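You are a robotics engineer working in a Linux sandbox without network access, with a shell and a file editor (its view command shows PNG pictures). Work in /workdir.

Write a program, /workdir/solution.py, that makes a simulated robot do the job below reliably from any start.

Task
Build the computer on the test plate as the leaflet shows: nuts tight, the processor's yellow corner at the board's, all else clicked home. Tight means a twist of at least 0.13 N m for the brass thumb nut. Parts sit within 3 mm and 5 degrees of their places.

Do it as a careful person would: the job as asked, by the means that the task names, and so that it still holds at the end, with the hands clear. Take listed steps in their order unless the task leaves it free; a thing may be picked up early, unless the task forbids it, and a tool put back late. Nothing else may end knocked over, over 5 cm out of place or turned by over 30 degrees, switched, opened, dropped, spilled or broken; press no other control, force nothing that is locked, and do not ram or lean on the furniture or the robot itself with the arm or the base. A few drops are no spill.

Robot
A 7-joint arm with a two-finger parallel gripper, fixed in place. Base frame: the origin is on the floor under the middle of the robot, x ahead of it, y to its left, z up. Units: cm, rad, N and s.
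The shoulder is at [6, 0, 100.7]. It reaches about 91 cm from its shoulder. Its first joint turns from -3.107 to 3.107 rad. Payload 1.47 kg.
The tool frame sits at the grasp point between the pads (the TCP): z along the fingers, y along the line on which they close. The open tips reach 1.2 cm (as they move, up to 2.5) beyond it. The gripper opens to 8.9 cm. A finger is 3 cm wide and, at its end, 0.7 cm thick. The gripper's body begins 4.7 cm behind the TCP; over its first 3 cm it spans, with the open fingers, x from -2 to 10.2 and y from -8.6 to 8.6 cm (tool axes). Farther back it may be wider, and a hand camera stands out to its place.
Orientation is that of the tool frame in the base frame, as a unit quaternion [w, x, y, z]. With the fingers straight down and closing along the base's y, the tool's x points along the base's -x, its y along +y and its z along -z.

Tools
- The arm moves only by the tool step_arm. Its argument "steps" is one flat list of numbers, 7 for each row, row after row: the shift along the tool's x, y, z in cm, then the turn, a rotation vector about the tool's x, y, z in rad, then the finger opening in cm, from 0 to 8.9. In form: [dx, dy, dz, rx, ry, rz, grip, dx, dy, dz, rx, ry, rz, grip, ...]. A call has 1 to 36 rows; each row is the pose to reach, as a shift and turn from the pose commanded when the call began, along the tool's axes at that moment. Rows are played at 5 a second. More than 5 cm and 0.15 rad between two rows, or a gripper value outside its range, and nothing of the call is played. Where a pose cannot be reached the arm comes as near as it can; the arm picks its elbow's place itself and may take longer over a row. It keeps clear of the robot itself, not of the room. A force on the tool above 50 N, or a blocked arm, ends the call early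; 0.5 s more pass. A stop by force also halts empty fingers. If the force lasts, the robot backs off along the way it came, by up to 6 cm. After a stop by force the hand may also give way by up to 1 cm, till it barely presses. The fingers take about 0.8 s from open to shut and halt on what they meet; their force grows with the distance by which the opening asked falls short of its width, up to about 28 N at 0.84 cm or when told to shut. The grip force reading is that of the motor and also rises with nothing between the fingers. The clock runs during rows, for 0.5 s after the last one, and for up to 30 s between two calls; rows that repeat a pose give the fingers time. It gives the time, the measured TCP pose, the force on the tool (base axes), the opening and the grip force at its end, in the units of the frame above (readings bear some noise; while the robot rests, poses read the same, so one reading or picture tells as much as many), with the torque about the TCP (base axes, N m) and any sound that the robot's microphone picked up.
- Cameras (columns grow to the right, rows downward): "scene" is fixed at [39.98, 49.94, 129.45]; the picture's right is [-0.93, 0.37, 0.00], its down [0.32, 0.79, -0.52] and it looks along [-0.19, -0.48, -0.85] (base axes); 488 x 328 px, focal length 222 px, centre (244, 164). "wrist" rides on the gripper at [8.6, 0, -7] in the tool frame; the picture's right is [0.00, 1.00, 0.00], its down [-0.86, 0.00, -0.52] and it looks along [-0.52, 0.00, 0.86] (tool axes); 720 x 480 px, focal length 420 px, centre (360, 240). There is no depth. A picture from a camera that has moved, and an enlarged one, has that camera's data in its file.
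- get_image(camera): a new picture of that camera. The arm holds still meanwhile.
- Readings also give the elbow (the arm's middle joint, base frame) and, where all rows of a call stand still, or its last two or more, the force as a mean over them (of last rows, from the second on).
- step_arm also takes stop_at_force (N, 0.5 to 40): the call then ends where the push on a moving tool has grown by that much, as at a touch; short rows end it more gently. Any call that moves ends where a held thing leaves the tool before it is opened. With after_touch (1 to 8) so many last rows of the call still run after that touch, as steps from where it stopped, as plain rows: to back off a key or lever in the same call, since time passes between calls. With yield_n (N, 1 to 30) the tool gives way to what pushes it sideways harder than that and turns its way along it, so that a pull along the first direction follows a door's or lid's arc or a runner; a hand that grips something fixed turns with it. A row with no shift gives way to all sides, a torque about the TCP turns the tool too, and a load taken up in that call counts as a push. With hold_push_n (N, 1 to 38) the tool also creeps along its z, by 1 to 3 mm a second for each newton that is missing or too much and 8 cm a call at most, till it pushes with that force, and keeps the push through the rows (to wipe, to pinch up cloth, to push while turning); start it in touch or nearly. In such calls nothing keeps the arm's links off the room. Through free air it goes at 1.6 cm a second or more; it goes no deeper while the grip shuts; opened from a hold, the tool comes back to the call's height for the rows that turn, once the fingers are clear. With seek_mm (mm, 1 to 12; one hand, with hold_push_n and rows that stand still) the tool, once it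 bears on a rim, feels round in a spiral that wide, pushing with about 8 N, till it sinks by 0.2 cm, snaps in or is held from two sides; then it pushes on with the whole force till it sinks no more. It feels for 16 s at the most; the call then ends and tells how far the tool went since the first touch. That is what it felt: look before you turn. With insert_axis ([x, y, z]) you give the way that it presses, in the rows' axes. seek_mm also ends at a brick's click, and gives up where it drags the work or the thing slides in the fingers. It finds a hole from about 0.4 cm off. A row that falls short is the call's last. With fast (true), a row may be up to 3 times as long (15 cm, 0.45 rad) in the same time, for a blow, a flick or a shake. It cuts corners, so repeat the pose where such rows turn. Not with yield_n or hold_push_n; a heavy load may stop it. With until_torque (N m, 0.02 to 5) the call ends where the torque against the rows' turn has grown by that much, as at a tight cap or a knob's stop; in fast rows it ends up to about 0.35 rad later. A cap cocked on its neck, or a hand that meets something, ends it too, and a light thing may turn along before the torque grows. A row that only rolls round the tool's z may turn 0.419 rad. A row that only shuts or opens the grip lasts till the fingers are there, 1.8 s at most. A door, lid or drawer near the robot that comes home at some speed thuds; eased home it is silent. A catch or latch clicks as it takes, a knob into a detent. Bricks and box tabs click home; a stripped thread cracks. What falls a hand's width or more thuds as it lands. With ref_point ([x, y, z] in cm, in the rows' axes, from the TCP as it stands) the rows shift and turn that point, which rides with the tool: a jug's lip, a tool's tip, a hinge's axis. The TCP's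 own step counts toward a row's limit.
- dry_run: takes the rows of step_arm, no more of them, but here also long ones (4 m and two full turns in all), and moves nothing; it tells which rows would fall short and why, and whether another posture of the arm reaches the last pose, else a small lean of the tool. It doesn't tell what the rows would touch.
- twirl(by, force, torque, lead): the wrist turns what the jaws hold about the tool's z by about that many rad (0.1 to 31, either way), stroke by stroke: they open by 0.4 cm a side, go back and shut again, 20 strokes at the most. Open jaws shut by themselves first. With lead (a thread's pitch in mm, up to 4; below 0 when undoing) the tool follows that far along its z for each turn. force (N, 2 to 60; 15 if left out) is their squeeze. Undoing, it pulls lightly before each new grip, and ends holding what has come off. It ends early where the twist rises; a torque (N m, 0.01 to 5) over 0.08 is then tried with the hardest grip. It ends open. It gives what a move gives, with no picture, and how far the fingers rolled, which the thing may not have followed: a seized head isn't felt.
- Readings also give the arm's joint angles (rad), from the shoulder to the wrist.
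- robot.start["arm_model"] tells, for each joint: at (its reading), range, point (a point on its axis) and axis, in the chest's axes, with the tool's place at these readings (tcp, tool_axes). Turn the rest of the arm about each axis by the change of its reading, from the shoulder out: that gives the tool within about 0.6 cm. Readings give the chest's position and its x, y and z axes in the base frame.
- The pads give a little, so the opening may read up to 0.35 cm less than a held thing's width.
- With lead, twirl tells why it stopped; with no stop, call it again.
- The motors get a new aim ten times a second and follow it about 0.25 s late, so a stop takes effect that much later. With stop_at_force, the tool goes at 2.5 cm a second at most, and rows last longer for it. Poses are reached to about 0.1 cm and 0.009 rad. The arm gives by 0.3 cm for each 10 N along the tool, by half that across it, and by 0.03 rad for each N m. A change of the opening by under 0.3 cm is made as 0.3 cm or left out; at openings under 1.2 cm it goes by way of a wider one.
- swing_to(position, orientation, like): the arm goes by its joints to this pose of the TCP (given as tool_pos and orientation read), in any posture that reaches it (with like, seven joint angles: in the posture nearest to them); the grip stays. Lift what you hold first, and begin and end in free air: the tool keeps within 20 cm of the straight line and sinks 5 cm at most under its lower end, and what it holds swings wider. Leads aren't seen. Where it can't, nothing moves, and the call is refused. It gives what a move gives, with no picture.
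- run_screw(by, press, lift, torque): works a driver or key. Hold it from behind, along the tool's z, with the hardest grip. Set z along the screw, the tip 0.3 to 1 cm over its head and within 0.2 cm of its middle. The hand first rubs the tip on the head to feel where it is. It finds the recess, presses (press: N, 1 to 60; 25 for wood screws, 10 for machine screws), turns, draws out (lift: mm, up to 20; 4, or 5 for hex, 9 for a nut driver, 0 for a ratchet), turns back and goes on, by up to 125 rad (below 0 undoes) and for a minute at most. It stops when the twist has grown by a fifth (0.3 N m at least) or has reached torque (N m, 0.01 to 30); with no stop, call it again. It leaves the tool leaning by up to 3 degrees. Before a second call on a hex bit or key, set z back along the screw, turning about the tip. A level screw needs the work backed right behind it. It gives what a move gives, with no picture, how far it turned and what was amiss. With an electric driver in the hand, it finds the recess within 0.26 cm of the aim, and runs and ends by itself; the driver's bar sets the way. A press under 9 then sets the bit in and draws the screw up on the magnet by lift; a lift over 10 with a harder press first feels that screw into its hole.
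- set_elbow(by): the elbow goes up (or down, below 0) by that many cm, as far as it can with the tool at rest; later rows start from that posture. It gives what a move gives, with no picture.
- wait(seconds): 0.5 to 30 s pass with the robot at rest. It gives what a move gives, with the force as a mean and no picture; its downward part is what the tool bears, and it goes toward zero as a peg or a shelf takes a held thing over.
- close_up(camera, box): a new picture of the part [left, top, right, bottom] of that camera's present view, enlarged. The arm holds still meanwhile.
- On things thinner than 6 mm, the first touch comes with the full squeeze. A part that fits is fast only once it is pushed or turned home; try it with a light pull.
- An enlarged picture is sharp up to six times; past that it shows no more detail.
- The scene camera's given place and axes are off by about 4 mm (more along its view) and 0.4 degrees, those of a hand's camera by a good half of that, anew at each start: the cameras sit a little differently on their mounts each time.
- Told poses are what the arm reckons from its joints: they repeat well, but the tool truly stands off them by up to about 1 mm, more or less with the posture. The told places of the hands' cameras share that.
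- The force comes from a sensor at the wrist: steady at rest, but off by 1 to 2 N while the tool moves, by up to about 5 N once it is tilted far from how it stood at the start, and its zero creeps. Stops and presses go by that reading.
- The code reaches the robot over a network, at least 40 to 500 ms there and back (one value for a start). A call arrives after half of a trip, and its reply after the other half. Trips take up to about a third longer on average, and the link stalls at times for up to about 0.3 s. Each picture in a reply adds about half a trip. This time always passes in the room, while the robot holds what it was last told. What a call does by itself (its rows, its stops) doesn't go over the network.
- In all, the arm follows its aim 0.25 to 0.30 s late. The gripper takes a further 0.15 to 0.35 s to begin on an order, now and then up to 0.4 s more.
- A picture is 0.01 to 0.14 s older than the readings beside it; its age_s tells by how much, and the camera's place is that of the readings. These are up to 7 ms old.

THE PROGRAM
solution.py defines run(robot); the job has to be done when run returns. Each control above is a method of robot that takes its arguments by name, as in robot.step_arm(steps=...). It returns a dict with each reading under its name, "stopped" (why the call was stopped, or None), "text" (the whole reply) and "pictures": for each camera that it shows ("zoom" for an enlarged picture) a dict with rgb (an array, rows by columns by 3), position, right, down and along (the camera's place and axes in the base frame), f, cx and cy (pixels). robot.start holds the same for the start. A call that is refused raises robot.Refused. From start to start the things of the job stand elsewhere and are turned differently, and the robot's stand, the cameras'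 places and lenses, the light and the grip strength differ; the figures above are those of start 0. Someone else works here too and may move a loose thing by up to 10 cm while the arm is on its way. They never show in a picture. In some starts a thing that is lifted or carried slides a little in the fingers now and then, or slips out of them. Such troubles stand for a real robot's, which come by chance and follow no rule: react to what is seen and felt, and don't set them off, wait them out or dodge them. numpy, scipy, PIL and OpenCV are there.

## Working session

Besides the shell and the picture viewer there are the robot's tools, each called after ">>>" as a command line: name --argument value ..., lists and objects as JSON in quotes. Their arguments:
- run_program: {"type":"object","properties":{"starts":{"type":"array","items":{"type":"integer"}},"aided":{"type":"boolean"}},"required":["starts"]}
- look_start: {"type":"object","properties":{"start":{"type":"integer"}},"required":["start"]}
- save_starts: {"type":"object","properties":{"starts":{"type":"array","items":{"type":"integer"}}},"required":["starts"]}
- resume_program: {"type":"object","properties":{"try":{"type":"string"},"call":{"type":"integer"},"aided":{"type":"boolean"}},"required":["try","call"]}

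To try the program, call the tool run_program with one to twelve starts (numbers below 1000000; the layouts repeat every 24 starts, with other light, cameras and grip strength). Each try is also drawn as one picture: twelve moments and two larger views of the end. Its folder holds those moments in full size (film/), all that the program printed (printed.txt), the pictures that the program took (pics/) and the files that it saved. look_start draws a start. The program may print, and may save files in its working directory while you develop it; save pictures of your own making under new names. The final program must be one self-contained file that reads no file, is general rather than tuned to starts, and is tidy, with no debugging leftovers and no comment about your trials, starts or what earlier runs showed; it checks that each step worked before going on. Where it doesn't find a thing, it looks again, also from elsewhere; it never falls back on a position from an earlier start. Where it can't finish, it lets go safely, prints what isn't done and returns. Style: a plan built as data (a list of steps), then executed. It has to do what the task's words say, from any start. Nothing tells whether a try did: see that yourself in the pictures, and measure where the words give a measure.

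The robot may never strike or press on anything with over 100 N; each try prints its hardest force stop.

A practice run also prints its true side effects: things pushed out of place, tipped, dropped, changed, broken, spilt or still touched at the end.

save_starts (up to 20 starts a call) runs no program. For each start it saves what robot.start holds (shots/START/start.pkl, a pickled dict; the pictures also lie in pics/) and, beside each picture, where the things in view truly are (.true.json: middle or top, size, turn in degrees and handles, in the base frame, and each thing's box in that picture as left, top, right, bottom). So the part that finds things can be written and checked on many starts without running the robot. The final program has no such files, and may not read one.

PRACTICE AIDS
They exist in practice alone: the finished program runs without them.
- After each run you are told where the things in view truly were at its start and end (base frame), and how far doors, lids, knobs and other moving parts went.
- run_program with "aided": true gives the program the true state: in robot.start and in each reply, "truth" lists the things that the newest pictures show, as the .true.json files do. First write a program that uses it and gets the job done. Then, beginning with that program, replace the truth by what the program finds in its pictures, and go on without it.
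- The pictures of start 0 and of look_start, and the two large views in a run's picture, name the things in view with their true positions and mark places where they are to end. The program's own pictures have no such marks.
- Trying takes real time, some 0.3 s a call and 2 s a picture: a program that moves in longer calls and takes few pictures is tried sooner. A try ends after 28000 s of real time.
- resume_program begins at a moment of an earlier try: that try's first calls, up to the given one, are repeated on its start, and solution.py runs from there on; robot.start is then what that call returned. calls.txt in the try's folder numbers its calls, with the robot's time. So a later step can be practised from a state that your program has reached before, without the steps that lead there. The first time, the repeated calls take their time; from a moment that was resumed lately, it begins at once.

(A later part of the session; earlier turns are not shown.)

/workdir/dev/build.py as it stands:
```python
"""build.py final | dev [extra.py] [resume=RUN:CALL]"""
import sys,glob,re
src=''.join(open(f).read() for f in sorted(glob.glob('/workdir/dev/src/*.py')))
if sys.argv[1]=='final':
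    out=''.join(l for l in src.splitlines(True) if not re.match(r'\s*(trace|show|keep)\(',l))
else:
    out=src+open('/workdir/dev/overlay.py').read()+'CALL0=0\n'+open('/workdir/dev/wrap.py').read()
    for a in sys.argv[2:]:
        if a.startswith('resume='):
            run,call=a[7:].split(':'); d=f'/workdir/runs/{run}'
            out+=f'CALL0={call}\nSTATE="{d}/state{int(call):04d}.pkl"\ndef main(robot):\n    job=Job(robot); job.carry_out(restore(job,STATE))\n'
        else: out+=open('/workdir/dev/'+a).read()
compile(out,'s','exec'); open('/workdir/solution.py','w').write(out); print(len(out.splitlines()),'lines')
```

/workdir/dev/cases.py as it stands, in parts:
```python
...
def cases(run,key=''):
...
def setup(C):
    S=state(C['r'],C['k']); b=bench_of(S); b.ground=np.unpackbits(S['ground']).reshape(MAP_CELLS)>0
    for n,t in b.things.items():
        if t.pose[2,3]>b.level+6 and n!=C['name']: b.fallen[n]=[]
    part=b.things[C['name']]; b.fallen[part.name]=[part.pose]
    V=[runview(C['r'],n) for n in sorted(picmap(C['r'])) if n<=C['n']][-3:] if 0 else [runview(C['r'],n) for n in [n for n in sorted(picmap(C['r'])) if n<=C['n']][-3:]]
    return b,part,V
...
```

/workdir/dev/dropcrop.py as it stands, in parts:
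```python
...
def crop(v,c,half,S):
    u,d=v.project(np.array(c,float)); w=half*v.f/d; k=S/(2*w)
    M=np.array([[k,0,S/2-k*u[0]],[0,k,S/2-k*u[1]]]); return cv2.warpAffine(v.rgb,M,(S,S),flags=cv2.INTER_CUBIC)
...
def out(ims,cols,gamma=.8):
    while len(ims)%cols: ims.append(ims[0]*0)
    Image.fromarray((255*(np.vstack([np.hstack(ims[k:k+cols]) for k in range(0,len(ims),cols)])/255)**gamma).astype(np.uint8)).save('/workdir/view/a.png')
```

```bash
cd /workdir/dev; cat src/40_arm.py; cat wrap.py overlay.py x_drop.py xb.py
```

```text
# ------------------------------------------------------------------ the arm

SHOULDER = np.array([6, 0, 100.7])
UPPER_ARM, FOREARM, REACH = 29.77, 35.96, 64.8
WRIST, CRANK = 24.68, 7.6             # from the TCP back along the tool's axis, and from there aside to the wrist
GIVE_ALONG, GIVE_ACROSS = 0.03, 0.015  # cm for each newton


class Trouble(Exception):
    """Something did not go as planned."""


def hand(heading, tilt=0.0):
    """The fingers down and the camera toward the heading; then the fingers tilted that way."""
    return at(yaw=heading) @ spin(-Y * tilt) @ spin(X * np.pi)


def bearing(points):
    offsets = np.asarray(points) - SHOULDER
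    return np.arctan2(offsets[..., 1], offsets[..., 0])


def stretch(tools):
    """How far the arm has to stretch for these tool poses."""
    axes = tools[..., :3, 2]
    wrists = tools[..., :3, 3] - WRIST * axes - SHOULDER
    along = (wrists * axes).sum(axis=-1)
    return np.hypot(np.linalg.norm(wrists - along[..., None] * axes, axis=-1) - CRANK, along)


def to_polar(tools):
    """Radius, bearing, height, lean (two components) and roll of tool poses, seen from the shoulder."""
    x, z, position = tools[..., :3, 0], tools[..., :3, 2], tools[..., :3, 3]
    turn = bearing(position)
    level_x = x + x[..., 2:] / (1 - z[..., 2:] + 1e-9) * (z - Z)
    lean, toward = np.arccos(np.clip(-z[..., 2], -1, 1)), np.arctan2(z[..., 1], z[..., 0]) - turn
    return np.stack([np.linalg.norm((position - SHOULDER)[..., :2], axis=-1), turn, position[..., 2],
                     lean * np.sin(toward), -lean * np.cos(toward),
                     wrap(np.arctan2(level_x[..., 1], level_x[..., 0]) - turn)], axis=-1)


def from_polar(rows):
    radius, turn, height, lean_x, lean_y, roll = np.transpose(rows)
    tools = np.tile(np.eye(4), (len(rows), 1, 1))
    turns = [np.outer(turn, Z), np.outer(lean_x, X) + np.outer(lean_y, Y), np.outer(roll, Z), X * np.pi]
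    first, second, third, last = (Rotation.from_rotvec(vectors).as_matrix() for vectors in turns)
    tools[:, :3, :3] = first @ second @ third @ last
    tools[:, :3, 3] = np.c_[SHOULDER[0] + radius * np.cos(turn), radius * np.sin(turn), height]
    return tools


def posture(tools):
    """Joint angles close to those that reach tool poses with the elbow straight over the arm."""
    _, turn, _, _, lean_y, roll = np.moveaxis(to_polar(tools), -1, 0)
    x, y, z = np.moveaxis(tools[..., :3, 3] - WRIST * tools[..., :3, 2] - SHOULDER, -1, 0)
    out, up = np.hypot(x, y) - CRANK * np.cos(lean_y), z + CRANK * np.sin(lean_y)
    bend = np.arccos(np.clip((out ** 2 + up ** 2 - UPPER_ARM ** 2 - FOREARM ** 2) / (2 * UPPER_ARM * FOREARM), -1, 1))
    shoulder = np.arctan2(out, up) - np.arctan2(FOREARM * np.sin(bend), UPPER_ARM + FOREARM * np.cos(bend)) - 0.18
    elbow, heading = bend + 0.39, np.arctan2(y, x)
    return np.stack([heading, shoulder, 0 * x, elbow, 0 * x, np.pi - shoulder - elbow + lean_y, heading - turn - roll], axis=-1)


def swing_path(ends, shares):
    """The polar poses that the tool goes through when the joints turn evenly between two of them."""
    first, last = posture(from_polar(ends))
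    turn, shoulder, _, elbow, _, wrist, _ = (first + shares[:, None] * (last - first)).T
    upper, lower, lean = shoulder + 0.18, shoulder + elbow - 0.21, shoulder + elbow + wrist - np.pi
    radius = UPPER_ARM * np.sin(upper) + FOREARM * np.sin(lower) + CRANK * np.cos(lean) - WRIST * np.sin(lean)
    rise = UPPER_ARM * np.cos(upper) + FOREARM * np.cos(lower) - CRANK * np.sin(lean) - WRIST * np.cos(lean)
    return np.c_[radius, turn, SHOULDER[2] + rise, 0 * turn, lean, np.interp(shares, (0, 1), ends[:, 5])]


def strain(tools):
    """How awkward these tool poses are for the arm; infinite where it cannot take them.

    With both the shoulder and the wrist straight it loses a freedom and does not hold still."""
    lean_x, lean_y, roll = np.moveaxis(to_polar(tools), -1, 0)[3:]
    lean, reach = np.hypot(lean_x, lean_y), stretch(tools)
    bent = np.linalg.norm(posture(tools)[..., [1, 5]], axis=-1)
    cost = (0.15 * np.maximum(reach - 61, 0) ** 2 + 0.1 * np.maximum(26 - reach, 0) ** 2
            + 0.1 * roll ** 2 + 4 * lean ** 2 + 10 * lean_x ** 2 + 20 * np.maximum(0.3 - bent, 0))
    return np.where((19 < reach) & (reach < REACH) & (lean < 1.07) & (abs(roll) < 2.8 - 0.6 * lean) & (bent > 0.16),
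                    cost, np.inf)


def pulled_in(tool):
    """The tool pose, moved toward the shoulder until it is in easy reach."""
    while stretch(tool) > REACH - 0.7:
        tool = pose(0.3 * unit((SHOULDER - tool[:3, 3]) * (1, 1, 0))) @ tool
    return tool


class Arm:
    """The robot's controls, in terms of tool poses."""

    def __init__(self, robot):
        self.robot, self.snaps = robot, 0
        self.read(robot.start, np.eye(4))
        self.grip = min(self.gap, 8.9)

    def read(self, reply, aim):
        """Takes the readings, and the pose commanded as far as they bear it out."""
        self.pose = pose(reply["tool_pos"], Rotation.from_quat(np.roll(reply["orientation"], -1)).as_matrix())
        self.gap, self.joints, self.stopped = reply["finger_gap"], reply["joint angles"], reply.get("stopped")
        self.force = np.array(reply.get("mean force", reply["ft_force"]))
        self.torque = np.array(reply["wrist_torque"])
        self.snaps += sum(line.count("snap") + line.count("click")
                          for line in reply.get("text", "").splitlines() if line.startswith("heard"))
        distance, angle = apart(aim, self.pose)
        self.aim = aim if distance < 0.15 and angle < 0.012 and not self.stopped else self.pose

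    @property
    def askew(self):
        """Whether the elbow or the wrist has drifted out of the arm's upright plane."""
        return abs(self.joints[2]) > 0.6 or abs(self.joints[4]) > 1

    @property
    def polar(self):
        row = to_polar(self.aim)
        row[5] = wrap(row[5] + self.joints[6]) - self.joints[6]
        return row

    def give(self, force):
        """How far the tool yields to a force."""
        axis = self.pose[:3, 2]
        return GIVE_ACROSS * force + (GIVE_ALONG - GIVE_ACROSS) * axis * (axis @ force)

    def play(self, tools, **options):
        """Goes through these tool poses, one a row, unless something stops the arm."""
        for first in range(0, len(tools), 30):
            rows = tools[first:first + 30]
            steps = [np.r_[shift[:3, 3], turn_of(shift), self.grip] for shift in inverse(self.aim) @ rows]
            try:
                self.read(self.robot.step_arm(steps=np.ravel(steps).tolist(), **options), rows[-1])
            except self.robot.Refused as refusal:
                raise Trouble(f"a move was refused: {refusal}") from refusal
            if not self.stopped and apart(self.pose, rows[-1])[0] > 1.5:
                self.stopped = "it fell short"
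            if self.stopped:
                return

    def must_arrive(self):
        if self.stopped:
            raise Trouble(f"the arm was stopped on its way: {self.stopped}")

    def follow(self, path, pace):
        """Moves along rows of polar coordinates, at so many cm a row, easing in and out."""
        tools = from_polar(path)
        lengths = [max(distance / pace, angle / min(0.13, pace / 25))
                   for distance, angle in map(apart, tools[:-1], tools[1:])]
        progress = np.cumsum([0, *lengths])
        if progress[-1] > 0.01:
            speeds = np.ones(int(progress[-1]) + 3)
            speeds[[0, -1]], speeds[[1, -2]] = 0.3, 0.7
            marks = np.cumsum(speeds) / speeds.sum() * progress[-1]
            self.play(from_polar(np.transpose([np.interp(marks, progress, column) for column in path.T])))
            self.must_arrive()

    def tool_at(self, joints):
        model, frame = self.robot.start["arm_model"], pose(SHOULDER * Z)
        for angle, reading, axis, point in zip(joints, model["at"], model["axis"], model["point"]):
            frame = frame @ turned(np.eye(4), np.multiply(axis, angle - reading), point)
        return frame @ pose(model["tcp"], np.transpose(model["tool_axes"]))

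    def swing(self, tool, joints):
        """Goes to a pose by the joints, in the posture nearest to these; tells whether it could."""
        try:
            self.read(self.robot.swing_to(
                position=tool[:3, 3].tolist(), like=joints.tolist(),
                orientation=np.roll(Rotation.from_matrix(tool[:3, :3]).as_quat(), 1).tolist()), tool)
        except self.robot.Refused:
            trace('REFUSED')
            return False
        self.must_arrive()
        return True

    def unwind(self, tool):
        """Brings the elbow back over the arm on the way to a pose; if need be in stages, with the forearm raised."""
        if self.swing(tool, posture(tool)):
            return
        raised = np.array(self.joints)
        raised[[1, 3, 4, 5]] = -0.15, 1.6, 0, 1.2
        for goal in (raised, posture(tool)):
            start = np.array(self.joints)
            for joints in start + spaced(abs(goal - start).max(), 0.6)[1:, None] * (goal - start):
                self.swing(self.tool_at(joints), joints)
        self.glide(tool)

    def line(self, goal, pace):
        """Poses on the straight way to a pose near by."""
        distance, angle = apart(self.aim, goal)
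        start, turn = self.aim, turn_of(goal @ inverse(self.aim))
        return [pose(share * (goal - start)[:3, 3]) @ turned(start, share * turn, start[:3, 3])
                for share in [*spaced(max(distance / pace, angle / 0.08), 1)[1:], 1]]

    def glide(self, goal, pace=1.0):
        self.play(self.line(goal, pace))
        self.must_arrive()

    def probe(self, shift, force, pace=0.15):
        """Moves by this shift at the most; tells whether a push of this force stopped it."""
        self.play(self.line(pose(shift) @ self.aim, pace), stop_at_force=force)
        return bool(self.stopped)

    def rest(self, rows=2, **options):
        self.play([self.aim] * rows, **options)

        if opening != self.grip:
            self.grip = opening
            self.rest()

# ================= DEV WRAPPER =================
import pickle, time, traceback
np.set_printoptions(precision=2, suppress=True, linewidth=200)
class Proxy:
    def __init__(s, robot):
        s.r=robot; s.n=CALL0; s.Refused=robot.Refused; s.start=robot.start; s.t=0; s.truth={}; s.last=None; s.pics=0
        if 'tool_pos' not in s.start: s.start=robot.wait(seconds=.5); s.n+=1
        if 'arm_model' not in s.start: s.start['arm_model']=pickle.load(open('/workdir/shots/0/start.pkl','rb'))['arm_model']
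    def __getattr__(s, name):
        def call(**kw):
            r=getattr(s.r,name)(**kw); s.n+=1; s.t=r.get('time',s.t); s.last=r
            if name in('get_image','close_up'): s.seen=r.get('truth',[]); s.pics+=1
            else:
                ex=[l[:160] for l in r['text'].split('\n') if l and not l.startswith(('chest','elbow','joint','time','tool_pos','orient','ft_','wrist_','finger_','grasp_','mean'))]
                o={k:v for k,v in kw.items() if k not in('steps','position','orientation','like')}
                CALLS.write(f"{s.n} {s.t} {name} n={len(kw.get('steps',[]))//7} {o} p={r['tool_pos']} F={r.get('mean force',r['ft_force'])} T={r['wrist_torque']} g={r['finger_gap']}/{r['grasp_force']} q={np.array(r['joint angles'])} {ex}\n"); CALLS.flush()
                if any(('heard' in e or 'short' in e or 'left' in e) for e in ex): trace('   !',[e[:110] for e in ex])
            return r
        return call
def trace(*a):
    LOG.write(f'[{PX.n} {PX.t:.0f}] '+' '.join(f'{x:.3f}' if isinstance(x,(float,np.floating)) else brief(x) if getattr(x,'shape',0)==(4,4) else str(x) for x in a)+'\n'); LOG.flush()
TRUE={'plate':'test plate','board':'motherboard','nut':'thumb nut','processor':'processor','cell':'coin cell','sink':'heat sink','fan':'processor fan','memory':'memory','dongle':'dongle','power':'power module','card':'graphics'}
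def truth_of(t):
    k=[v for k,v in TRUE.items() if k in t.name]
    c=place(t.pose,(t.shape.outline.min(0)+t.shape.outline.max(0))/2)
    L=[x for x in getattr(PX,'seen',[]) if k and (x['name'].endswith(k[-1]) or k[-1] in('memory','graphics') and k[-1] in x['name'])]
    if not L: return ''
    x=min(L,key=lambda x:np.linalg.norm(np.array(x['centre'])-c))
    return f" true-est={np.array(x['centre'])-c} yaw={x.get('yaw')} tilt={x.get('tilt')}"
def show(tag,view,things,others=()):
    cv2.imwrite(f'v{PX.n:04d}_{tag}.jpg',overlay(view,things,others)[...,::-1],[cv2.IMWRITE_JPEG_QUALITY,88])
    for t in things: trace('   see',tag,t.name,t.pose,truth_of(t))
def keep(job,pending):
    S=dict(level=job.bench.level,mount=job.bench.mount,clutter=job.bench.clutter.astype(np.float16),done=len(PLAN)-len(pending),ground=np.packbits(job.bench.ground),grip=job.arm.grip,
           things=[(t.name,[k for k,v in globals().items() if v is t.shape][0],t.pose,t.host.name if isinstance(t.host,Thing) else None) for t in job.bench.things.values()])
    import gzip; pickle.dump(S,gzip.open(f'state{PX.n:04d}.pkl','wb',1)); trace('STATE',PX.n,S['done'])
def restore(job,path):
    import gzip; S=pickle.load(gzip.open(path)); b=job.bench; b.level=S['level']; b.mount[:]=S['mount']; b.clutter=S['clutter'].astype(np.float32); b.explore=lambda:None; job.arm.grip=S['grip']
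    if 'ground' in S: b.ground=np.unpackbits(S['ground']).reshape(MAP_CELLS)>0
    for n,sh,p,h in S['things']: b.things[n]=Thing(n,globals()[sh],p)
    for n,sh,p,h in S['things']:
        if h: b.things[n].put_on(b.things[h])
    return PLAN[S['done'] if isinstance(S['done'],int) else len(S['done']):]
real_run=globals().get('run')
def run(robot):
    global PX,LOG,CALLS
    LOG=open('log.txt','w'); CALLS=open('mycalls.txt','w'); PX=Proxy(robot); t0=time.process_time()
    try: main(PX)
    except Exception: trace(traceback.format_exc()); print(traceback.format_exc()[-700:])
    import resource; trace('END cpu',time.process_time()-t0,'pics',PX.pics,'MB',resource.getrusage(0).ru_maxrss//1024); print('end',PX.t)
def main(robot): real_run(robot)
def overlay(view,things,others=(),sc=1,reach=.1):
    im=cv2.resize(view.rgb,None,fx=sc,fy=sc,interpolation=cv2.INTER_CUBIC)
    e=cv2.resize(cv2.morphologyEx(view.clear,cv2.MORPH_GRADIENT,np.ones((2,2),np.uint8)),None,fx=sc,fy=sc)>0; im[e]=(255,128,0)
    for t in things:
        P,uv,n,off=view.match(t,[o for o in {*things,*others} if o is not t],reach)
        for u,o in zip(uv,off):
            cv2.circle(im,tuple(int(x) for x in np.round(((u+.5)*sc-.5)*16)),14,(0,255,255) if not abs(o)<1.5 else (255,0,255),-1,cv2.LINE_AA,4)
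    return im
def yaw_of(T): return np.degrees(np.arctan2(T[1,0],T[0,0]))
def brief(T): return f'({T[0,3]:.2f},{T[1,3]:.2f},{T[2,3]:.2f}|{yaw_of(T):.1f} t{np.degrees(np.arccos(np.clip(T[2,2],-1,1))):.1f})'
ARMED=[0]; RNG=[None]
_route=Terrain.route
def route(s,start,goal,points,least,swung,laden):
    way=_route(s,start,goal,points,least,swung,laden)
    if laden and ARMED[0]==1:
        rows=np.vstack(way); d=np.cumsum([0,*np.linalg.norm(np.diff(rows,axis=0)*POLAR_SCALE,axis=1)])
        k=int(np.searchsorted(d,RNG[0].uniform(.03,.97)*d[-1])); rows[k:]=rows[k]
        way=np.split(rows,np.cumsum([len(w) for w in way])[:2]); ARMED[0]=2
    return way
Terrain.route=route
_travel=Bench.travel
def travel(s,tool,grip=None):
    try: _travel(s,tool,grip)
    except Trouble:
        if ARMED[0]!=2: raise
    if ARMED[0]==2:
        ARMED[0]=0; s.arm.set_grip(min(8.9,s.arm.gap+1.2)); s.arm.set_grip(0); raise Trouble('DROPPED')
Bench.travel=travel
def main(robot):
    RNG[0]=np.random.default_rng(int(robot.start['pictures']['wrist']['rgb'].sum())%100000+SEED)
    job=Job(robot); job.bench.explore(); bad=[]
    for i,step in enumerate(PLAN):
        if any(k in step.part for k in SKIP) or step.part=='fan' and 'heat sink' in bad: continue
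        keep(job,PLAN[i:]); ARMED[0]=int(any(k in step.part for k in DROP))
        try: job.attempt(step)
        except Trouble as t:
            bad.append(step.part); trace('GAVE UP',step.part,t); job.clear_away(); job.bench.fallen.pop(step.part,0)
            if step.part=='motherboard': break
    print('failed:',bad)
SEED=0; SKIP=('second nut','third nut','fourth nut'); DROP=('nut','proc','cell','sink','fan','module','dongle','card')
CALL0=482
def main(robot):
    job=Job(robot); pending=restore(job,STATE)
    part=job.bench.things['coin cell']; part.put_on(None); part.pose=at(36,48,job.bench.level); job.bench.fallen[part.name]=[part.pose]
    job.attempt(pending[0])
```

```bash
cd /workdir/dev; cp -r src src_ctx12a; python3 build.py dev; cat t_resc.py; cat cases.py; cat tr.sh; nproc
```

```text
2059 lines
from cases import *
P=[]
def tr(*a):
    if a[0]=='rescue': P[:]=['cost %.0f/%.0f w%.1f o%.1f d%.2f'%a[1:6],a[6].round(1),a[7]]
lib.trace=tr
for i,C in enumerate(c for c in cases(sys.argv[1]) if (not sys.argv[3:] and 8<c['tilt']<175 and abs(c['tilt']-90)>3) or c['id'] in sys.argv[3:]):
    if i%2!=int(sys.argv[2]): continue
    b,part,V=setup(C); t0=time.time(); P.clear()
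    H=b.scrutinise(part.shape,V,[],C['c']+C['err'])
    if not H: print(C['id'],part.name[:12],C['tilt'],'NONE'); continue
    q,g=H[0]; part.pose=by_print(g,V) if g.shape in PRINTS else g.pose; del b.fallen[part.name]
    sunk=np.subtract([b.level,*b.supports(part.centre)],place(part.pose,part.shape.outline)[:,2].min()); part.pose=pose(sunk[sunk<.35].max(initial=0)*Z)@part.pose
    step=[s for s in PLAN if s.part==part.name][0]; goal=b.things[step.host].pose@step.seat; job=Job.__new__(Job); job.bench=b; T=b.terrain(part); t1=time.time()
    m=plan_move(part,goal,job.stops(part,goal),T,[])
    try: plan_rescue(part,b.free_spots(part,2),T,[])
    except Trouble: P[:]=['NO RESCUE']
    print(C['id'],part.name[:13],'q%.2f t%.0f/%.0f'%(q,np.degrees(np.arccos(np.clip(part.pose[2,2],-1,1))),C['tilt']),'plan' if m else '-',*P,'%.0fs'%(time.time()-t1),flush=True)
"""lost-part cases from run logs: the three close views before each FOUND, with the truth"""
from dropcrop import *
import re,lib
def brief(T): return f'({T[0,3]:.1f},{T[1,3]:.1f},{T[2,3]:.1f}|{yaw_of(T):.0f} t{np.degrees(np.arccos(np.clip(T[2,2],-1,1))):.0f})'
lib.brief=brief
def cases(run,key=''):
    for r in sorted(glob.glob(f'/workdir/runs/{run}*')):
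        seen=[]; L=open(r+'/log.txt').read().splitlines(); k=-1
        for i,l in enumerate(L):
            if '] STATE' in l: k+=1
            m=re.search(r'\[(\d+) .*see FOUND (.*) \((.*)\|.*true-est=\[(.*)\] yaw=(.*) tilt=(.*)',l)
            if m and key in m[2]:
                t=(m[2],m[5],m[6])
                if any(t[0]==s[0] and abs(float(t[1])-float(s[1]))<3 and abs(float(t[2])-float(s[2]))<3 for s in seen): continue
                seen.append(t); c=np.array(eval(m[3]))
                fl=[x for x in L[max(0,i-30):i] if 'see found' in x]
                n=int(min(fl,key=lambda x:np.linalg.norm(np.array(eval(re.search(r'\((.*)\|',x)[1]))-c))[1:].split()[0])
                yield dict(r=r,k=k,n=n,name=m[2],c=c,yaw=float(m[5]),tilt=float(m[6]),err=np.array(m[4].split(),float),id=f'{r[-3:]}:{n}')
def setup(C):
    S=state(C['r'],C['k']); b=bench_of(S); b.ground=np.unpackbits(S['ground']).reshape(MAP_CELLS)>0
    for n,t in b.things.items():
        if t.pose[2,3]>b.level+6 and n!=C['name']: b.fallen[n]=[]
    part=b.things[C['name']]; b.fallen[part.name]=[part.pose]
    V=[runview(C['r'],n) for n in sorted(picmap(C['r'])) if n<=C['n']][-3:] if 0 else [runview(C['r'],n) for n in [n for n in sorted(picmap(C['r'])) if n<=C['n']][-3:]]
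    return b,part,V
if __name__=='__main__':
    ims=[]
    for C in cases('055_','memory'):
        if C['id'] in sys.argv[1:] or len(sys.argv)==1:
            b,part,V=setup(C); print(C['id'],C['tilt'],end='; '); ims.append(crop(V[1],C['c'],7.5,360))
    out(ims[:8],4)
for d in /workdir/runs/$1_*; do echo "== $(basename $d)"; grep -E "TROUBLE|GAVE|END|Error|FOUND|thud|crack|blocked" $d/log.txt | sed 's/   see //; s/the arm was stopped on its way/STOP/; s/; the commanded.*//; s/true-est=//' | cut -c1-125 ; done
2
```

>>> run_program --starts '[135,136,137,138,140,141,142,143]' --aided true

```text
start 135: the program ran to its end; ended at 1994 s after 999 calls; force stops 0; side effects: none; picture: runs/056_start135/film.png
truly, at the start (base frame, cm): test plate middle [54.6, 40.3, 75.5], turned -90.0 degrees; motherboard middle [53.4, 71.6, 78.1], turned -111.0 degrees; processor middle [48.0, 6.4, 76.0], turned -92.0 degrees; brass thumb nut middle [34.4, 53.7, 75.0], turned -78.0 degrees; brass thumb nut middle [34.9, 41.4, 75.0], turned -163.0 degrees; brass thumb nut middle [39.6, 36.0, 75.0], turned -151.0 degrees; brass thumb nut middle [33.1, 30.2, 75.0], turned -127.0 degrees; coin cell middle [54.0, 6.2, 76.0], turned -92.0 degrees; heat sink middle [32.8, 18.8, 75.5], turned -64.0 degrees; processor fan middle [35.1, 5.4, 74.7], turned -78.0 degrees; red memory module middle [47.7, 17.4, 76.4], turned -92.0 degrees; red memory module middle [51.7, 17.3, 76.4], turned -92.0 degrees; yellow power module middle [75.4, 25.8, 74.6], turned -21.0 degrees; purple licence dongle middle [59.7, 6.0, 76.9], turned -92.0 degrees; blue graphics card middle [59.6, 17.0, 77.7], turned 178.0 degrees; parts holder middle [53.8, 14.0, 75.3], turned -92.0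 degrees
truly, at the end (base frame, cm): test plate middle [54.5, 40.2, 75.5], turned -89.0 degrees; motherboard middle [54.5, 40.1, 77.6], turned -90.0 degrees; brass thumb nut middle [63.1, 30.7, 77.2], turned 16.0 degrees; brass thumb nut middle [45.9, 49.6, 77.2], turned -43.0 degrees; brass thumb nut middle [46.1, 30.6, 77.2], turned -43.0 degrees; brass thumb nut middle [62.9, 49.7, 77.2], turned -169.0 degrees; coin cell middle [53.2, 34.1, 76.8], turned -90.0 degrees; heat sink middle [56.5, 39.7, 78.5], turned -90.0 degrees; processor fan middle [56.5, 39.7, 80.4], turned -90.0 degrees; red memory module middle [47.7, 40.1, 78.0], turned -89.0 degrees; red memory module middle [50.2, 40.1, 78.0], turned -89.0 degrees; yellow power module middle [56.0, 31.0, 78.2], turned 91.0 degrees; purple licence dongle middle [59.3, 34.0, 78.7], turned -89.0 degrees; blue graphics card middle [55.6, 46.9, 79.3], turned -90.0 degrees; leaflet middle [80.9, 53.4, 87.3], turned -82.0 degrees; board rest middle [53.4, 71.6, 75.2], turned -111.0 degrees
truly, parts that move: spares box right side turns from 90 (shut) to 0 (open) degrees: 0 at the start, 0 to 0 on the way, 0 at the end; spares box right front ear turns from 90 (shut) to 0 (open) degrees: -0 at the start, -0 to -0 on the way, -0 at the end
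end 1994.2

start 136: the program ran to its end; ended at 1479 s after 724 calls; force stops 0; side effects: none; picture: runs/056_start136/film.png
truly, at the start (base frame, cm): test plate middle [63.6, 22.4, 75.5], turned -175.0 degrees; motherboard middle [63.8, 49.4, 78.1], turned -72.0 degrees; processor middle [58.3, -12.5, 76.0], turned -91.0 degrees; brass thumb nut middle [46.8, 35.9, 75.0], turned -150.0 degrees; brass thumb nut middle [42.9, 27.0, 75.0], turned 21.0 degrees; brass thumb nut middle [47.1, 22.3, 75.0], turned 168.0 degrees; brass thumb nut middle [40.2, 4.9, 75.0], turned -55.0 degrees; coin cell middle [64.3, -12.6, 76.0], turned -91.0 degrees; heat sink middle [48.4, 4.4, 75.5], turned -147.0 degrees; processor fan middle [49.8, -13.9, 74.7], turned 55.0 degrees; red memory module middle [57.8, -1.5, 76.4], turned -91.0 degrees; red memory module middle [61.8, -1.6, 76.4], turned -91.0 degrees; yellow power module middle [78.9, -9.9, 74.6], turned 121.0 degrees; purple licence dongle middle [70.0, -12.8, 76.9], turned -91.0 degrees; blue graphics card middle [69.8, -1.7, 77.7], turned 179.0 degrees; relay middle [47.1, -24.9, 75.1], turned -87.0 degrees
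truly, at the end (base frame, cm): test plate middle [63.5, 22.3, 75.5], turned -175.0 degrees; motherboard middle [63.5, 22.4, 77.6], turned -175.0 degrees; brass thumb nut middle [73.7, 14.7, 77.2], turned -113.0 degrees; brass thumb nut middle [53.3, 29.9, 77.2], turned 139.0 degrees; brass thumb nut middle [54.8, 13.0, 77.2], turned -89.0 degrees; brass thumb nut middle [72.2, 31.6, 77.2], turned 7.0 degrees; coin cell middle [57.5, 23.2, 76.8], turned -70.0 degrees; heat sink middle [63.2, 20.3, 78.5], turned -175.0 degrees; processor fan middle [63.2, 20.3, 80.4], turned 95.0 degrees; red memory module middle [63.0, 29.1, 78.0], turned -175.0 degrees; red memory module middle [63.2, 26.6, 78.0], turned -175.0 degrees; yellow power module middle [54.4, 20.1, 78.2], turned -175.0 degrees; purple licence dongle middle [57.8, 17.1, 78.7], turned -175.0 degrees; blue graphics card middle [70.4, 21.7, 79.3], turned -175.0 degrees; leaflet middle [93.5, 34.1, 87.3], turned -99.0 degrees; parts holder middle [63.9, -4.8, 75.3], turned -91.0 degrees
end 1478.5

start 137: the program ran to its end; ended at 1311 s after 703 calls; force stops 0; side effects: none; picture: runs/056_start137/film.png
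truly, at the start (base frame, cm): test plate middle [47.9, 32.9, 75.5], turned -96.0 degrees; motherboard middle [56.4, 60.0, 78.1], turned -94.0 degrees; processor middle [46.2, -2.4, 76.0], turned -102.0 degrees; brass thumb nut middle [42.9, 58.3, 75.0], turned -164.0 degrees; brass thumb nut middle [32.5, 37.5, 75.0], turned 146.0 degrees; brass thumb nut middle [33.6, 28.7, 75.0], turned -176.0 degrees; brass thumb nut middle [32.9, 24.0, 75.0], turned -143.0 degrees; heat sink middle [32.0, 13.2, 75.5], turned -122.0 degrees; processor fan middle [79.1, 2.0, 74.7], turned 124.0 degrees; red memory module middle [47.8, 8.5, 76.4], turned -102.0 degrees; red memory module middle [51.7, 7.6, 76.4], turned -102.0 degrees; yellow power module middle [37.6, 2.4, 74.6], turned 155.0 degrees; purple licence dongle middle [57.6, -4.9, 76.9], turned -102.0 degrees; blue graphics card middle [59.5, 6.0, 77.7], turned 168.0 degrees
truly, at the end (base frame, cm): test plate middle [47.9, 32.8, 75.5], turned -96.0 degrees; motherboard middle [47.9, 32.9, 77.6], turned -96.0 degrees; brass thumb nut middle [55.3, 22.5, 77.2], turned -81.0 degrees; brass thumb nut middle [57.4, 41.3, 77.2], turned -98.0 degrees; brass thumb nut middle [38.4, 24.3, 77.2], turned -49.0 degrees; brass thumb nut middle [40.5, 43.2, 77.2], turned -13.0 degrees; coin cell middle [46.0, 27.1, 76.8], turned -96.0 degrees; heat sink middle [49.9, 32.2, 78.5], turned -96.0 degrees; processor fan middle [49.9, 32.2, 80.4], turned 84.0 degrees; red memory module middle [41.2, 33.6, 78.0], turned -96.0 degrees; red memory module middle [43.6, 33.4, 78.0], turned -96.0 degrees; yellow power module middle [48.4, 23.4, 78.2], turned -96.0 degrees; purple licence dongle middle [52.0, 26.2, 78.7], turned -96.0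 degrees; blue graphics card middle [49.8, 39.5, 79.3], turned -96.0 degrees; board rest middle [56.4, 60.0, 75.2], turned -94.0 degrees; leaflet middle [80.9, 34.1, 87.3], turned -89.0 degrees
truly, parts that move: spares box right front ear turns from 90 (shut) to 0 (open) degrees: -0 at the start, -0 to -0 on the way, -0 at the end; spares box inner wall turns from 90 (shut) to 0 (open) degrees: 0 at the start, 0 to 0 on the way, 0 at the end; spares box left front ear turns from 90 (shut) to 0 (open) degrees: -0 at the start, -0 to -0 on the way, -0 at the end; spares box wall top turns from 90 (shut) to 0 (open) degrees: -0 at the start, -0 to -0 on the way, -0 at the end
end 1311.3

start 138: the program ran to its end; ended at 1717 s after 890 calls; force stops 0; side effects: none; picture: runs/056_start138/film.png
truly, at the start (base frame, cm): test plate middle [67.4, 34.3, 75.5], turned -87.0 degrees; motherboard middle [66.7, 61.2, 78.1], turned -103.0 degrees; processor middle [66.6, -4.2, 76.0], turned -84.0 degrees; brass thumb nut middle [51.4, 40.5, 75.0], turned -121.0 degrees; brass thumb nut middle [47.3, 36.6, 75.0], turned -79.0 degrees; brass thumb nut middle [53.1, 31.7, 75.0], turned 175.0 degrees; brass thumb nut middle [49.2, 23.8, 75.0], turned 144.0 degrees; coin cell middle [72.6, -3.6, 76.0], turned -84.0 degrees; heat sink middle [56.1, 13.4, 75.5], turned -97.0 degrees; processor fan middle [48.7, 8.1, 74.7], turned 89.0 degrees; red memory module middle [64.8, 6.7, 76.4], turned -84.0 degrees; red memory module middle [68.8, 7.1, 76.4], turned -84.0 degrees; yellow power module middle [56.7, 4.0, 74.6], turned -107.0 degrees; blue graphics card middle [76.7, 7.8, 77.7], turned -174.0 degrees
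truly, at the end (base frame, cm): test plate middle [67.3, 34.3, 75.5], turned -86.0 degrees; motherboard middle [67.2, 34.2, 77.6], turned -86.0 degrees; brass thumb nut middle [75.2, 44.3, 77.2], turned -123.0 degrees; brass thumb nut middle [76.4, 25.3, 77.2], turned -63.0 degrees; brass thumb nut middle [59.4, 24.2, 77.2], turned -87.0 degrees; brass thumb nut middle [58.2, 43.2, 77.2], turned -97.0 degrees; coin cell middle [66.3, 28.1, 76.8], turned -86.0 degrees; heat sink middle [69.3, 33.8, 78.5], turned -86.0 degrees; processor fan middle [69.3, 33.8, 80.4], turned 93.0 degrees; red memory module middle [60.4, 33.8, 78.0], turned -86.0 degrees; red memory module middle [62.9, 33.9, 78.0], turned -86.0 degrees; yellow power module middle [69.3, 25.1, 78.2], turned 94.0 degrees; purple licence dongle middle [72.4, 28.3, 78.7], turned -87.0 degrees; blue graphics card middle [68.0, 41.1, 79.3], turned -86.0 degrees; board rest middle [66.6, 61.2, 75.2], turned -103.0 degrees; leaflet middle [98.7, 36.3, 87.3], turned -92.0 degrees
truly, parts that move: spares box right front ear turns from 90 (shut) to 0 (open) degrees: -0 at the start, -0 to -0 on the way, -0 at the end; spares box right side turns from 90 (shut) to 0 (open) degrees: 0 at the start, 0 to 0 on the way, 0 at the end; spares box inner wall turns from 90 (shut) to 0 (open) degrees: 0 at the start, 0 to 0 on the way, 0 at the end; spares box wall top turns from 90 (shut) to 0 (open) degrees: -0 at the start, -0 to -0 on the way, -0 at the end
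end 1717.2

start 140: the program ran to its end; ended at 1675 s after 759 calls; force stops 0; side effects: none; picture: runs/056_start140/film.png
truly, at the start (base frame, cm): test plate middle [53.3, 43.2, 75.5], turned -101.0 degrees; motherboard middle [48.8, 70.2, 78.1], turned -78.0 degrees; processor middle [50.8, 9.0, 76.0], turned -101.0 degrees; brass thumb nut middle [33.1, 53.7, 75.0], turned 9.0 degrees; brass thumb nut middle [33.7, 48.1, 75.0], turned 174.0 degrees; brass thumb nut middle [37.5, 35.2, 75.0], turned 174.0 degrees; brass thumb nut middle [33.1, 32.0, 75.0], turned -158.0 degrees; coin cell middle [56.7, 7.9, 76.0], turned -101.0 degrees; heat sink middle [42.3, 23.7, 75.5], turned -86.0 degrees; processor fan middle [41.5, 11.6, 74.7], turned -12.0 degrees; red memory module middle [52.2, 19.9, 76.4], turned -101.0 degrees; red memory module middle [56.1, 19.2, 76.4], turned -101.0 degrees; yellow power module middle [34.5, 21.4, 74.6], turned -154.0 degrees; purple licence dongle middle [62.3, 6.9, 76.9], turned -101.0 degrees; blue graphics card middle [63.9, 17.8, 77.7], turned 169.0 degrees; parts holder middle [57.7, 15.7, 75.3], turned -101.0 degrees
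truly, at the end (base frame, cm): test plate middle [53.3, 43.2, 75.5], turned -101.0 degrees; motherboard middle [53.2, 43.2, 77.6], turned -101.0 degrees; brass thumb nut middle [46.7, 54.1, 77.2], turned 114.0 degrees; brass thumb nut middle [43.1, 35.4, 77.2], turned -79.0 degrees; brass thumb nut middle [63.4, 50.9, 77.2], turned 156.0 degrees; brass thumb nut middle [59.8, 32.2, 77.2], turned -61.0 degrees; coin cell middle [50.8, 37.5, 76.8], turned -98.0 degrees; heat sink middle [55.1, 42.3, 78.5], turned -101.0 degrees; processor fan middle [55.1, 42.3, 80.4], turned 79.0 degrees; red memory module middle [46.5, 44.5, 78.0], turned -101.0 degrees; red memory module middle [49.0, 44.0, 78.0], turned -101.0 degrees; yellow power module middle [52.9, 33.8, 78.2], turned -101.0 degrees; purple licence dongle middle [56.8, 36.2, 78.7], turned -101.0 degrees; blue graphics card middle [55.7, 49.6, 79.3], turned -101.0 degrees; board rest middle [48.8, 70.2, 75.2], turned -78.0 degrees; leaflet middle [82.7, 42.6, 87.3], turned -88.0 degrees
truly, parts that move: spares box right side turns from 90 (shut) to 0 (open) degrees: 0 at the start, 0 to 0 on the way, 0 at the end; spares box right front ear turns from 90 (shut) to 0 (open) degrees: -0 at the start, -0 to -0 on the way, -0 at the end
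end 1674.8

start 141: the program ran to its end; ended at 1800 s after 986 calls; force stops 0; side effects: none; picture: runs/056_start141/film.png
truly, at the start (base frame, cm): test plate middle [68.5, 34.1, 75.5], turned -89.0 degrees; motherboard middle [63.3, 61.3, 78.1], turned -70.0 degrees; processor middle [62.0, 1.3, 76.0], turned -91.0 degrees; brass thumb nut middle [54.0, 41.0, 75.0], turned 75.0 degrees; brass thumb nut middle [53.8, 36.8, 75.0], turned -65.0 degrees; brass thumb nut middle [52.7, 27.9, 75.0], turned -44.0 degrees; brass thumb nut middle [48.3, 16.4, 75.0], turned 179.0 degrees; heat sink middle [52.7, 7.2, 75.5], turned 59.0 degrees; processor fan middle [54.6, -6.9, 74.7], turned 82.0 degrees; red memory module middle [61.6, 12.3, 76.4], turned -91.0 degrees; red memory module middle [65.6, 12.2, 76.4], turned -91.0 degrees; yellow power module middle [85.6, 2.4, 74.6], turned -41.0 degrees; purple licence dongle middle [73.7, 1.0, 76.9], turned -91.0 degrees; blue graphics card middle [73.6, 12.0, 77.7], turned 179.0 degrees
truly, at the end (base frame, cm): test plate middle [68.4, 34.1, 75.5], turned -89.0 degrees; motherboard middle [68.4, 34.1, 77.6], turned -89.0 degrees; brass thumb nut middle [77.0, 24.7, 77.2], turned 76.0 degrees; brass thumb nut middle [76.8, 43.7, 77.2], turned -88.0 degrees; brass thumb nut middle [59.8, 43.5, 77.2], turned 75.0 degrees; brass thumb nut middle [60.0, 24.5, 77.2], turned -68.0 degrees; coin cell middle [67.1, 28.1, 76.8], turned -89.0 degrees; heat sink middle [70.4, 33.7, 78.5], turned 91.0 degrees; processor fan middle [70.4, 33.7, 80.4], turned 91.0 degrees; red memory module middle [61.6, 34.0, 78.0], turned -89.0 degrees; red memory module middle [64.1, 34.1, 78.0], turned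 -89.0 degrees; yellow power module middle [70.0, 25.0, 78.2], turned 90.0 degrees; purple licence dongle middle [73.2, 28.0, 78.7], turned -89.0 degrees; blue graphics card middle [69.5, 40.9, 79.3], turned -89.0 degrees; board rest middle [63.3, 61.3, 75.2], turned -70.0 degrees; leaflet middle [97.8, 42.7, 87.3], turned -82.0 degrees
end 1800.1

start 142: the program ran to its end; ended at 1487 s after 766 calls; force stops 0; side effects: none; picture: runs/056_start142/film.png
truly, at the start (base frame, cm): test plate middle [61.0, 32.9, 75.5], turned -98.0 degrees; motherboard middle [61.8, 60.9, 78.1], turned -92.0 degrees; processor middle [55.7, -1.7, 76.0], turned -92.0 degrees; brass thumb nut middle [40.1, 51.5, 75.0], turned -26.0 degrees; brass thumb nut middle [42.3, 29.4, 75.0], turned 47.0 degrees; brass thumb nut middle [37.7, 19.2, 75.0], turned 97.0 degrees; brass thumb nut middle [43.5, 22.2, 75.0], turned 143.0 degrees; coin cell middle [61.7, -1.9, 76.0], turned -92.0 degrees; heat sink middle [45.9, 7.6, 75.5], turned 173.0 degrees; processor fan middle [36.8, 10.3, 74.7], turned 0.0 degrees; red memory module middle [55.3, 9.3, 76.4], turned -92.0 degrees; red memory module middle [59.3, 9.2, 76.4], turned -92.0 degrees; yellow power module middle [41.0, -7.5, 74.6], turned 97.0 degrees; purple licence dongle middle [67.4, -2.0, 76.9], turned -92.0 degrees; blue graphics card middle [67.3, 9.0, 77.7], turned 178.0 degrees; parts holder middle [61.4, 6.0, 75.3], turned -92.0 degrees
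truly, at the end (base frame, cm): test plate middle [60.9, 32.8, 75.5], turned -98.0 degrees; motherboard middle [60.9, 32.8, 77.6], turned -98.0 degrees; brass thumb nut middle [70.6, 41.0, 77.2], turned -46.0 degrees; brass thumb nut middle [68.0, 22.2, 77.2], turned 146.0 degrees; brass thumb nut middle [53.8, 43.4, 77.2], turned -142.0 degrees; brass thumb nut middle [51.2, 24.5, 77.2], turned -94.0 degrees; coin cell middle [58.8, 27.1, 76.8], turned -97.0 degrees; heat sink middle [62.8, 32.0, 78.5], turned -98.0 degrees; processor fan middle [62.8, 32.0, 80.4], turned -8.0 degrees; red memory module middle [54.2, 33.8, 78.0], turned -98.0 degrees; red memory module middle [56.6, 33.4, 78.0], turned -98.0 degrees; yellow power module middle [61.1, 23.5, 78.2], turned 82.0 degrees; purple licence dongle middle [64.8, 26.0, 78.7], turned -98.0 degrees; blue graphics card middle [63.0, 39.4, 79.3], turned -98.0 degrees; leaflet middle [88.9, 31.9, 87.3], turned -97.0 degrees; board rest middle [61.8, 60.9, 75.2], turned -92.0 degrees
truly, parts that move: spares box right front ear turns from 90 (shut) to 0 (open) degrees: -0 at the start, -0 to -0 on the way, -0 at the end; spares box inner wall turns from 90 (shut) to 0 (open) degrees: 0 at the start, 0 to 0 on the way, 0 at the end
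end 1487.0

start 143: the program ran to its end; ended at 1716 s after 925 calls; force stops 0; side effects: none; picture: runs/056_start143/film.png
truly, at the start (base frame, cm): test plate middle [53.7, 42.5, 75.5], turned 99.0 degrees; motherboard middle [56.0, 67.7, 78.1], turned -90.0 degrees; processor middle [50.2, 6.9, 76.0], turned -89.0 degrees; brass thumb nut middle [35.3, 60.5, 75.0], turned 4.0 degrees; brass thumb nut middle [40.5, 58.8, 75.0], turned -69.0 degrees; brass thumb nut middle [38.6, 46.4, 75.0], turned -102.0 degrees; brass thumb nut middle [37.3, 27.8, 75.0], turned 148.0 degrees; coin cell middle [56.2, 7.0, 76.0], turned -89.0 degrees; heat sink middle [39.3, 17.3, 75.5], turned 45.0 degrees; processor fan middle [74.5, 4.0, 74.7], turned 115.0 degrees; red memory module middle [49.3, 17.9, 76.4], turned -89.0 degrees; red memory module middle [53.3, 18.0, 76.4], turned -89.0 degrees; yellow power module middle [57.3, 12.7, 75.4], turned -111.0 degrees; purple licence dongle middle [61.9, 7.1, 76.9], turned -89.0 degrees; blue graphics card middle [61.3, 18.1, 77.7], turned -179.0 degrees; relay middle [37.1, -4.9, 75.1], turned -87.0 degrees
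truly, at the end (base frame, cm): test plate middle [53.7, 42.5, 75.5], turned 99.0 degrees; motherboard middle [53.7, 42.6, 77.6], turned 99.0 degrees; brass thumb nut middle [43.8, 50.6, 77.2], turned 154.0 degrees; brass thumb nut middle [46.7, 31.8, 77.2], turned 28.0 degrees; coin cell middle [54.0, 48.7, 76.8], turned -66.0 degrees; heat sink middle [51.6, 42.7, 78.5], turned 99.0 degrees; processor fan middle [51.6, 42.7, 80.4], turned 99.0 degrees; red memory module middle [60.4, 43.6, 78.0], turned 99.0 degrees; red memory module middle [57.9, 43.2, 78.0], turned 99.0 degrees; yellow power module middle [50.8, 51.4, 78.2], turned -81.0 degrees; purple licence dongle middle [48.0, 48.0, 78.7], turned 99.0 degrees; blue graphics card middle [53.6, 35.7, 79.3], turned 99.0 degrees; parts holder middle [55.5, 14.8, 75.3], turned -89.0 degrees; leaflet middle [82.6, 46.3, 87.3], turned -103.0 degrees; board rest middle [56.0, 67.7, 75.2], turned -90.0 degrees
truly, parts that move: spares box right side turns from 90 (shut) to 0 (open) degrees: 0 at the start, 0 to 0 on the way, 0 at the end; spares box right front ear turns from 90 (shut) to 0 (open) degrees: -0 at the start, -0 to -0 on the way, -0 at the end
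end 1715.9
```

```bash
cd /workdir/dev; sh tr.sh 056
```

```text
== 056_start135
[448 969] TROUBLE processor STOP: stopped in row 1: the held thing left the tool
[475 1010] FOUND processor (41.59,23.73,74.53|-143.0 t180.0)  [-0.09 -0.03 -0.11] yaw=-53.0 tilt=180
[527 1106] FOUND processor (35.23,34.55,74.53|-148.4 t180.0)  [-0.03 -0.05 -0.11] yaw=31.0 tilt=180
[582 1215] FOUND processor (36.26,38.94,74.10|-83.4 t0.0)  [-0.06 -0.04 -0.11] yaw=-84.0 tilt=0
[678 1368] FOUND heat sink (32.79,18.78,74.10|-62.6 t0.1)  [-0.09  0.02 -0.1 ] yaw=-63.0 tilt=0
[844 1692] TROUBLE power module the fingers met something on their way round the power module
[877 1751] FOUND power module (77.15,25.14,74.71|-52.0 t88.6)  [-0.07  0.02 -0.16] yaw=-21.0 tilt=90
[995 1994] END cpu 301.198 pics 145 MB 602
== 056_start136
[723 1478] END cpu 213.939 pics 92 MB 380
== 056_start137
[447 884] FOUND heat sink (31.98,13.21,73.98|58.2 t0.0)  [ 0.02 -0.01  0.02] yaw=-122.0 tilt=0
[701 1311] END cpu 221.070 pics 100 MB 397
== 056_start138
[72 164] TROUBLE motherboard STOP: stopped in row 10: the held thing left the tool
[106 215] FOUND motherboard (67.74,33.78,77.38|-87.3 t0.0)  [ 0.06  0.02 -0.19] yaw=-87.0 tilt=0
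[889 1717] END cpu 229.126 pics 101 MB 379
== 056_start140
[757 1675] END cpu 189.550 pics 92 MB 351
== 056_start141
[985 1800] END cpu 203.759 pics 92 MB 360
== 056_start142
[764 1487] END cpu 223.447 pics 96 MB 363
== 056_start143
[924 1716] END cpu 218.455 pics 102 MB 363
```

```bash
cd /workdir/dev; grep -E "SEATED" ../runs/056_start143/log.txt | cut -c1-110; cat > t_k.py <<'E'
from cases import *
ims=[]
for C in cases('055_','card'):
    if C['id'] in sys.argv[1:]:
        b,part,V=setup(C); print(C['id'],C['tilt']); ims+=[crop(v,C['c'],7.5,330) for v in V]
out(ims,3)
E
python3 t_k.py 127:1091 128:1446 134:1219 130:1515
```

```text
[94 197] SEATED board [ 0.04 -0.07  0.11] [ 0.  0. -0.]
[128 252] SEATED board [ 0.05 -0.05  0.11] [-0. -0.  0.]
[188 381] SEATED first nut 0.881 [-0.04 -0.02  0.01] [ 0.   -0.    0.04] 0
[250 517] SEATED second nut 0.897 [-0.06 -0.03  0.  ] [-0.    0.   -0.15] 0
[426 860] SEATED third nut 0.824 [-0.06  0.01  0.  ] [-0.  0.  0.] 0
[575 1100] SEATED fourth nut 0.881 [-0.08 -0.05  0.  ] [ 0.   -0.   -0.02] 0
[608 1154] SEATED processor 0.982 [0.01 0.04 0.  ] [-0.    0.   -0.01] 0
[648 1213] SEATED coin cell 1.000 [-0.   -0.01  0.01] [ 0. -0. -0.] 1
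[676 1260] SEATED heat sink 0.686 [-0.03  0.   -0.01] [0. 0. 0.] 2
[707 1314] SEATED fan 0.564 [-0.05  0.   -0.  ] [-0.    0.   -0.05] 3
[736 1370] SEATED second memory module 0.919 [ 0.02 -0.    0.  ] [-0. -0. -0.] 4
[766 1429] SEATED first memory module 0.980 [ 0.01  0.01 -0.  ] [-0. -0.  0.] 5
[795 1478] SEATED dongle 0.895 [ 0.06 -0.08  0.  ] [0.   0.   0.03] 6
[891 1661] SEATED power module 0.819 [-0.04  0.   -0.  ] [ 0.  0. -0.] 7
[922 1712] SEATED graphics card 0.913 [-0.03 -0.03 -0.  ] [-0.  0. -0.] 8
127:1091 75.0
128:1446 74.0
130:1515 44.0
134:1219 77.0
```

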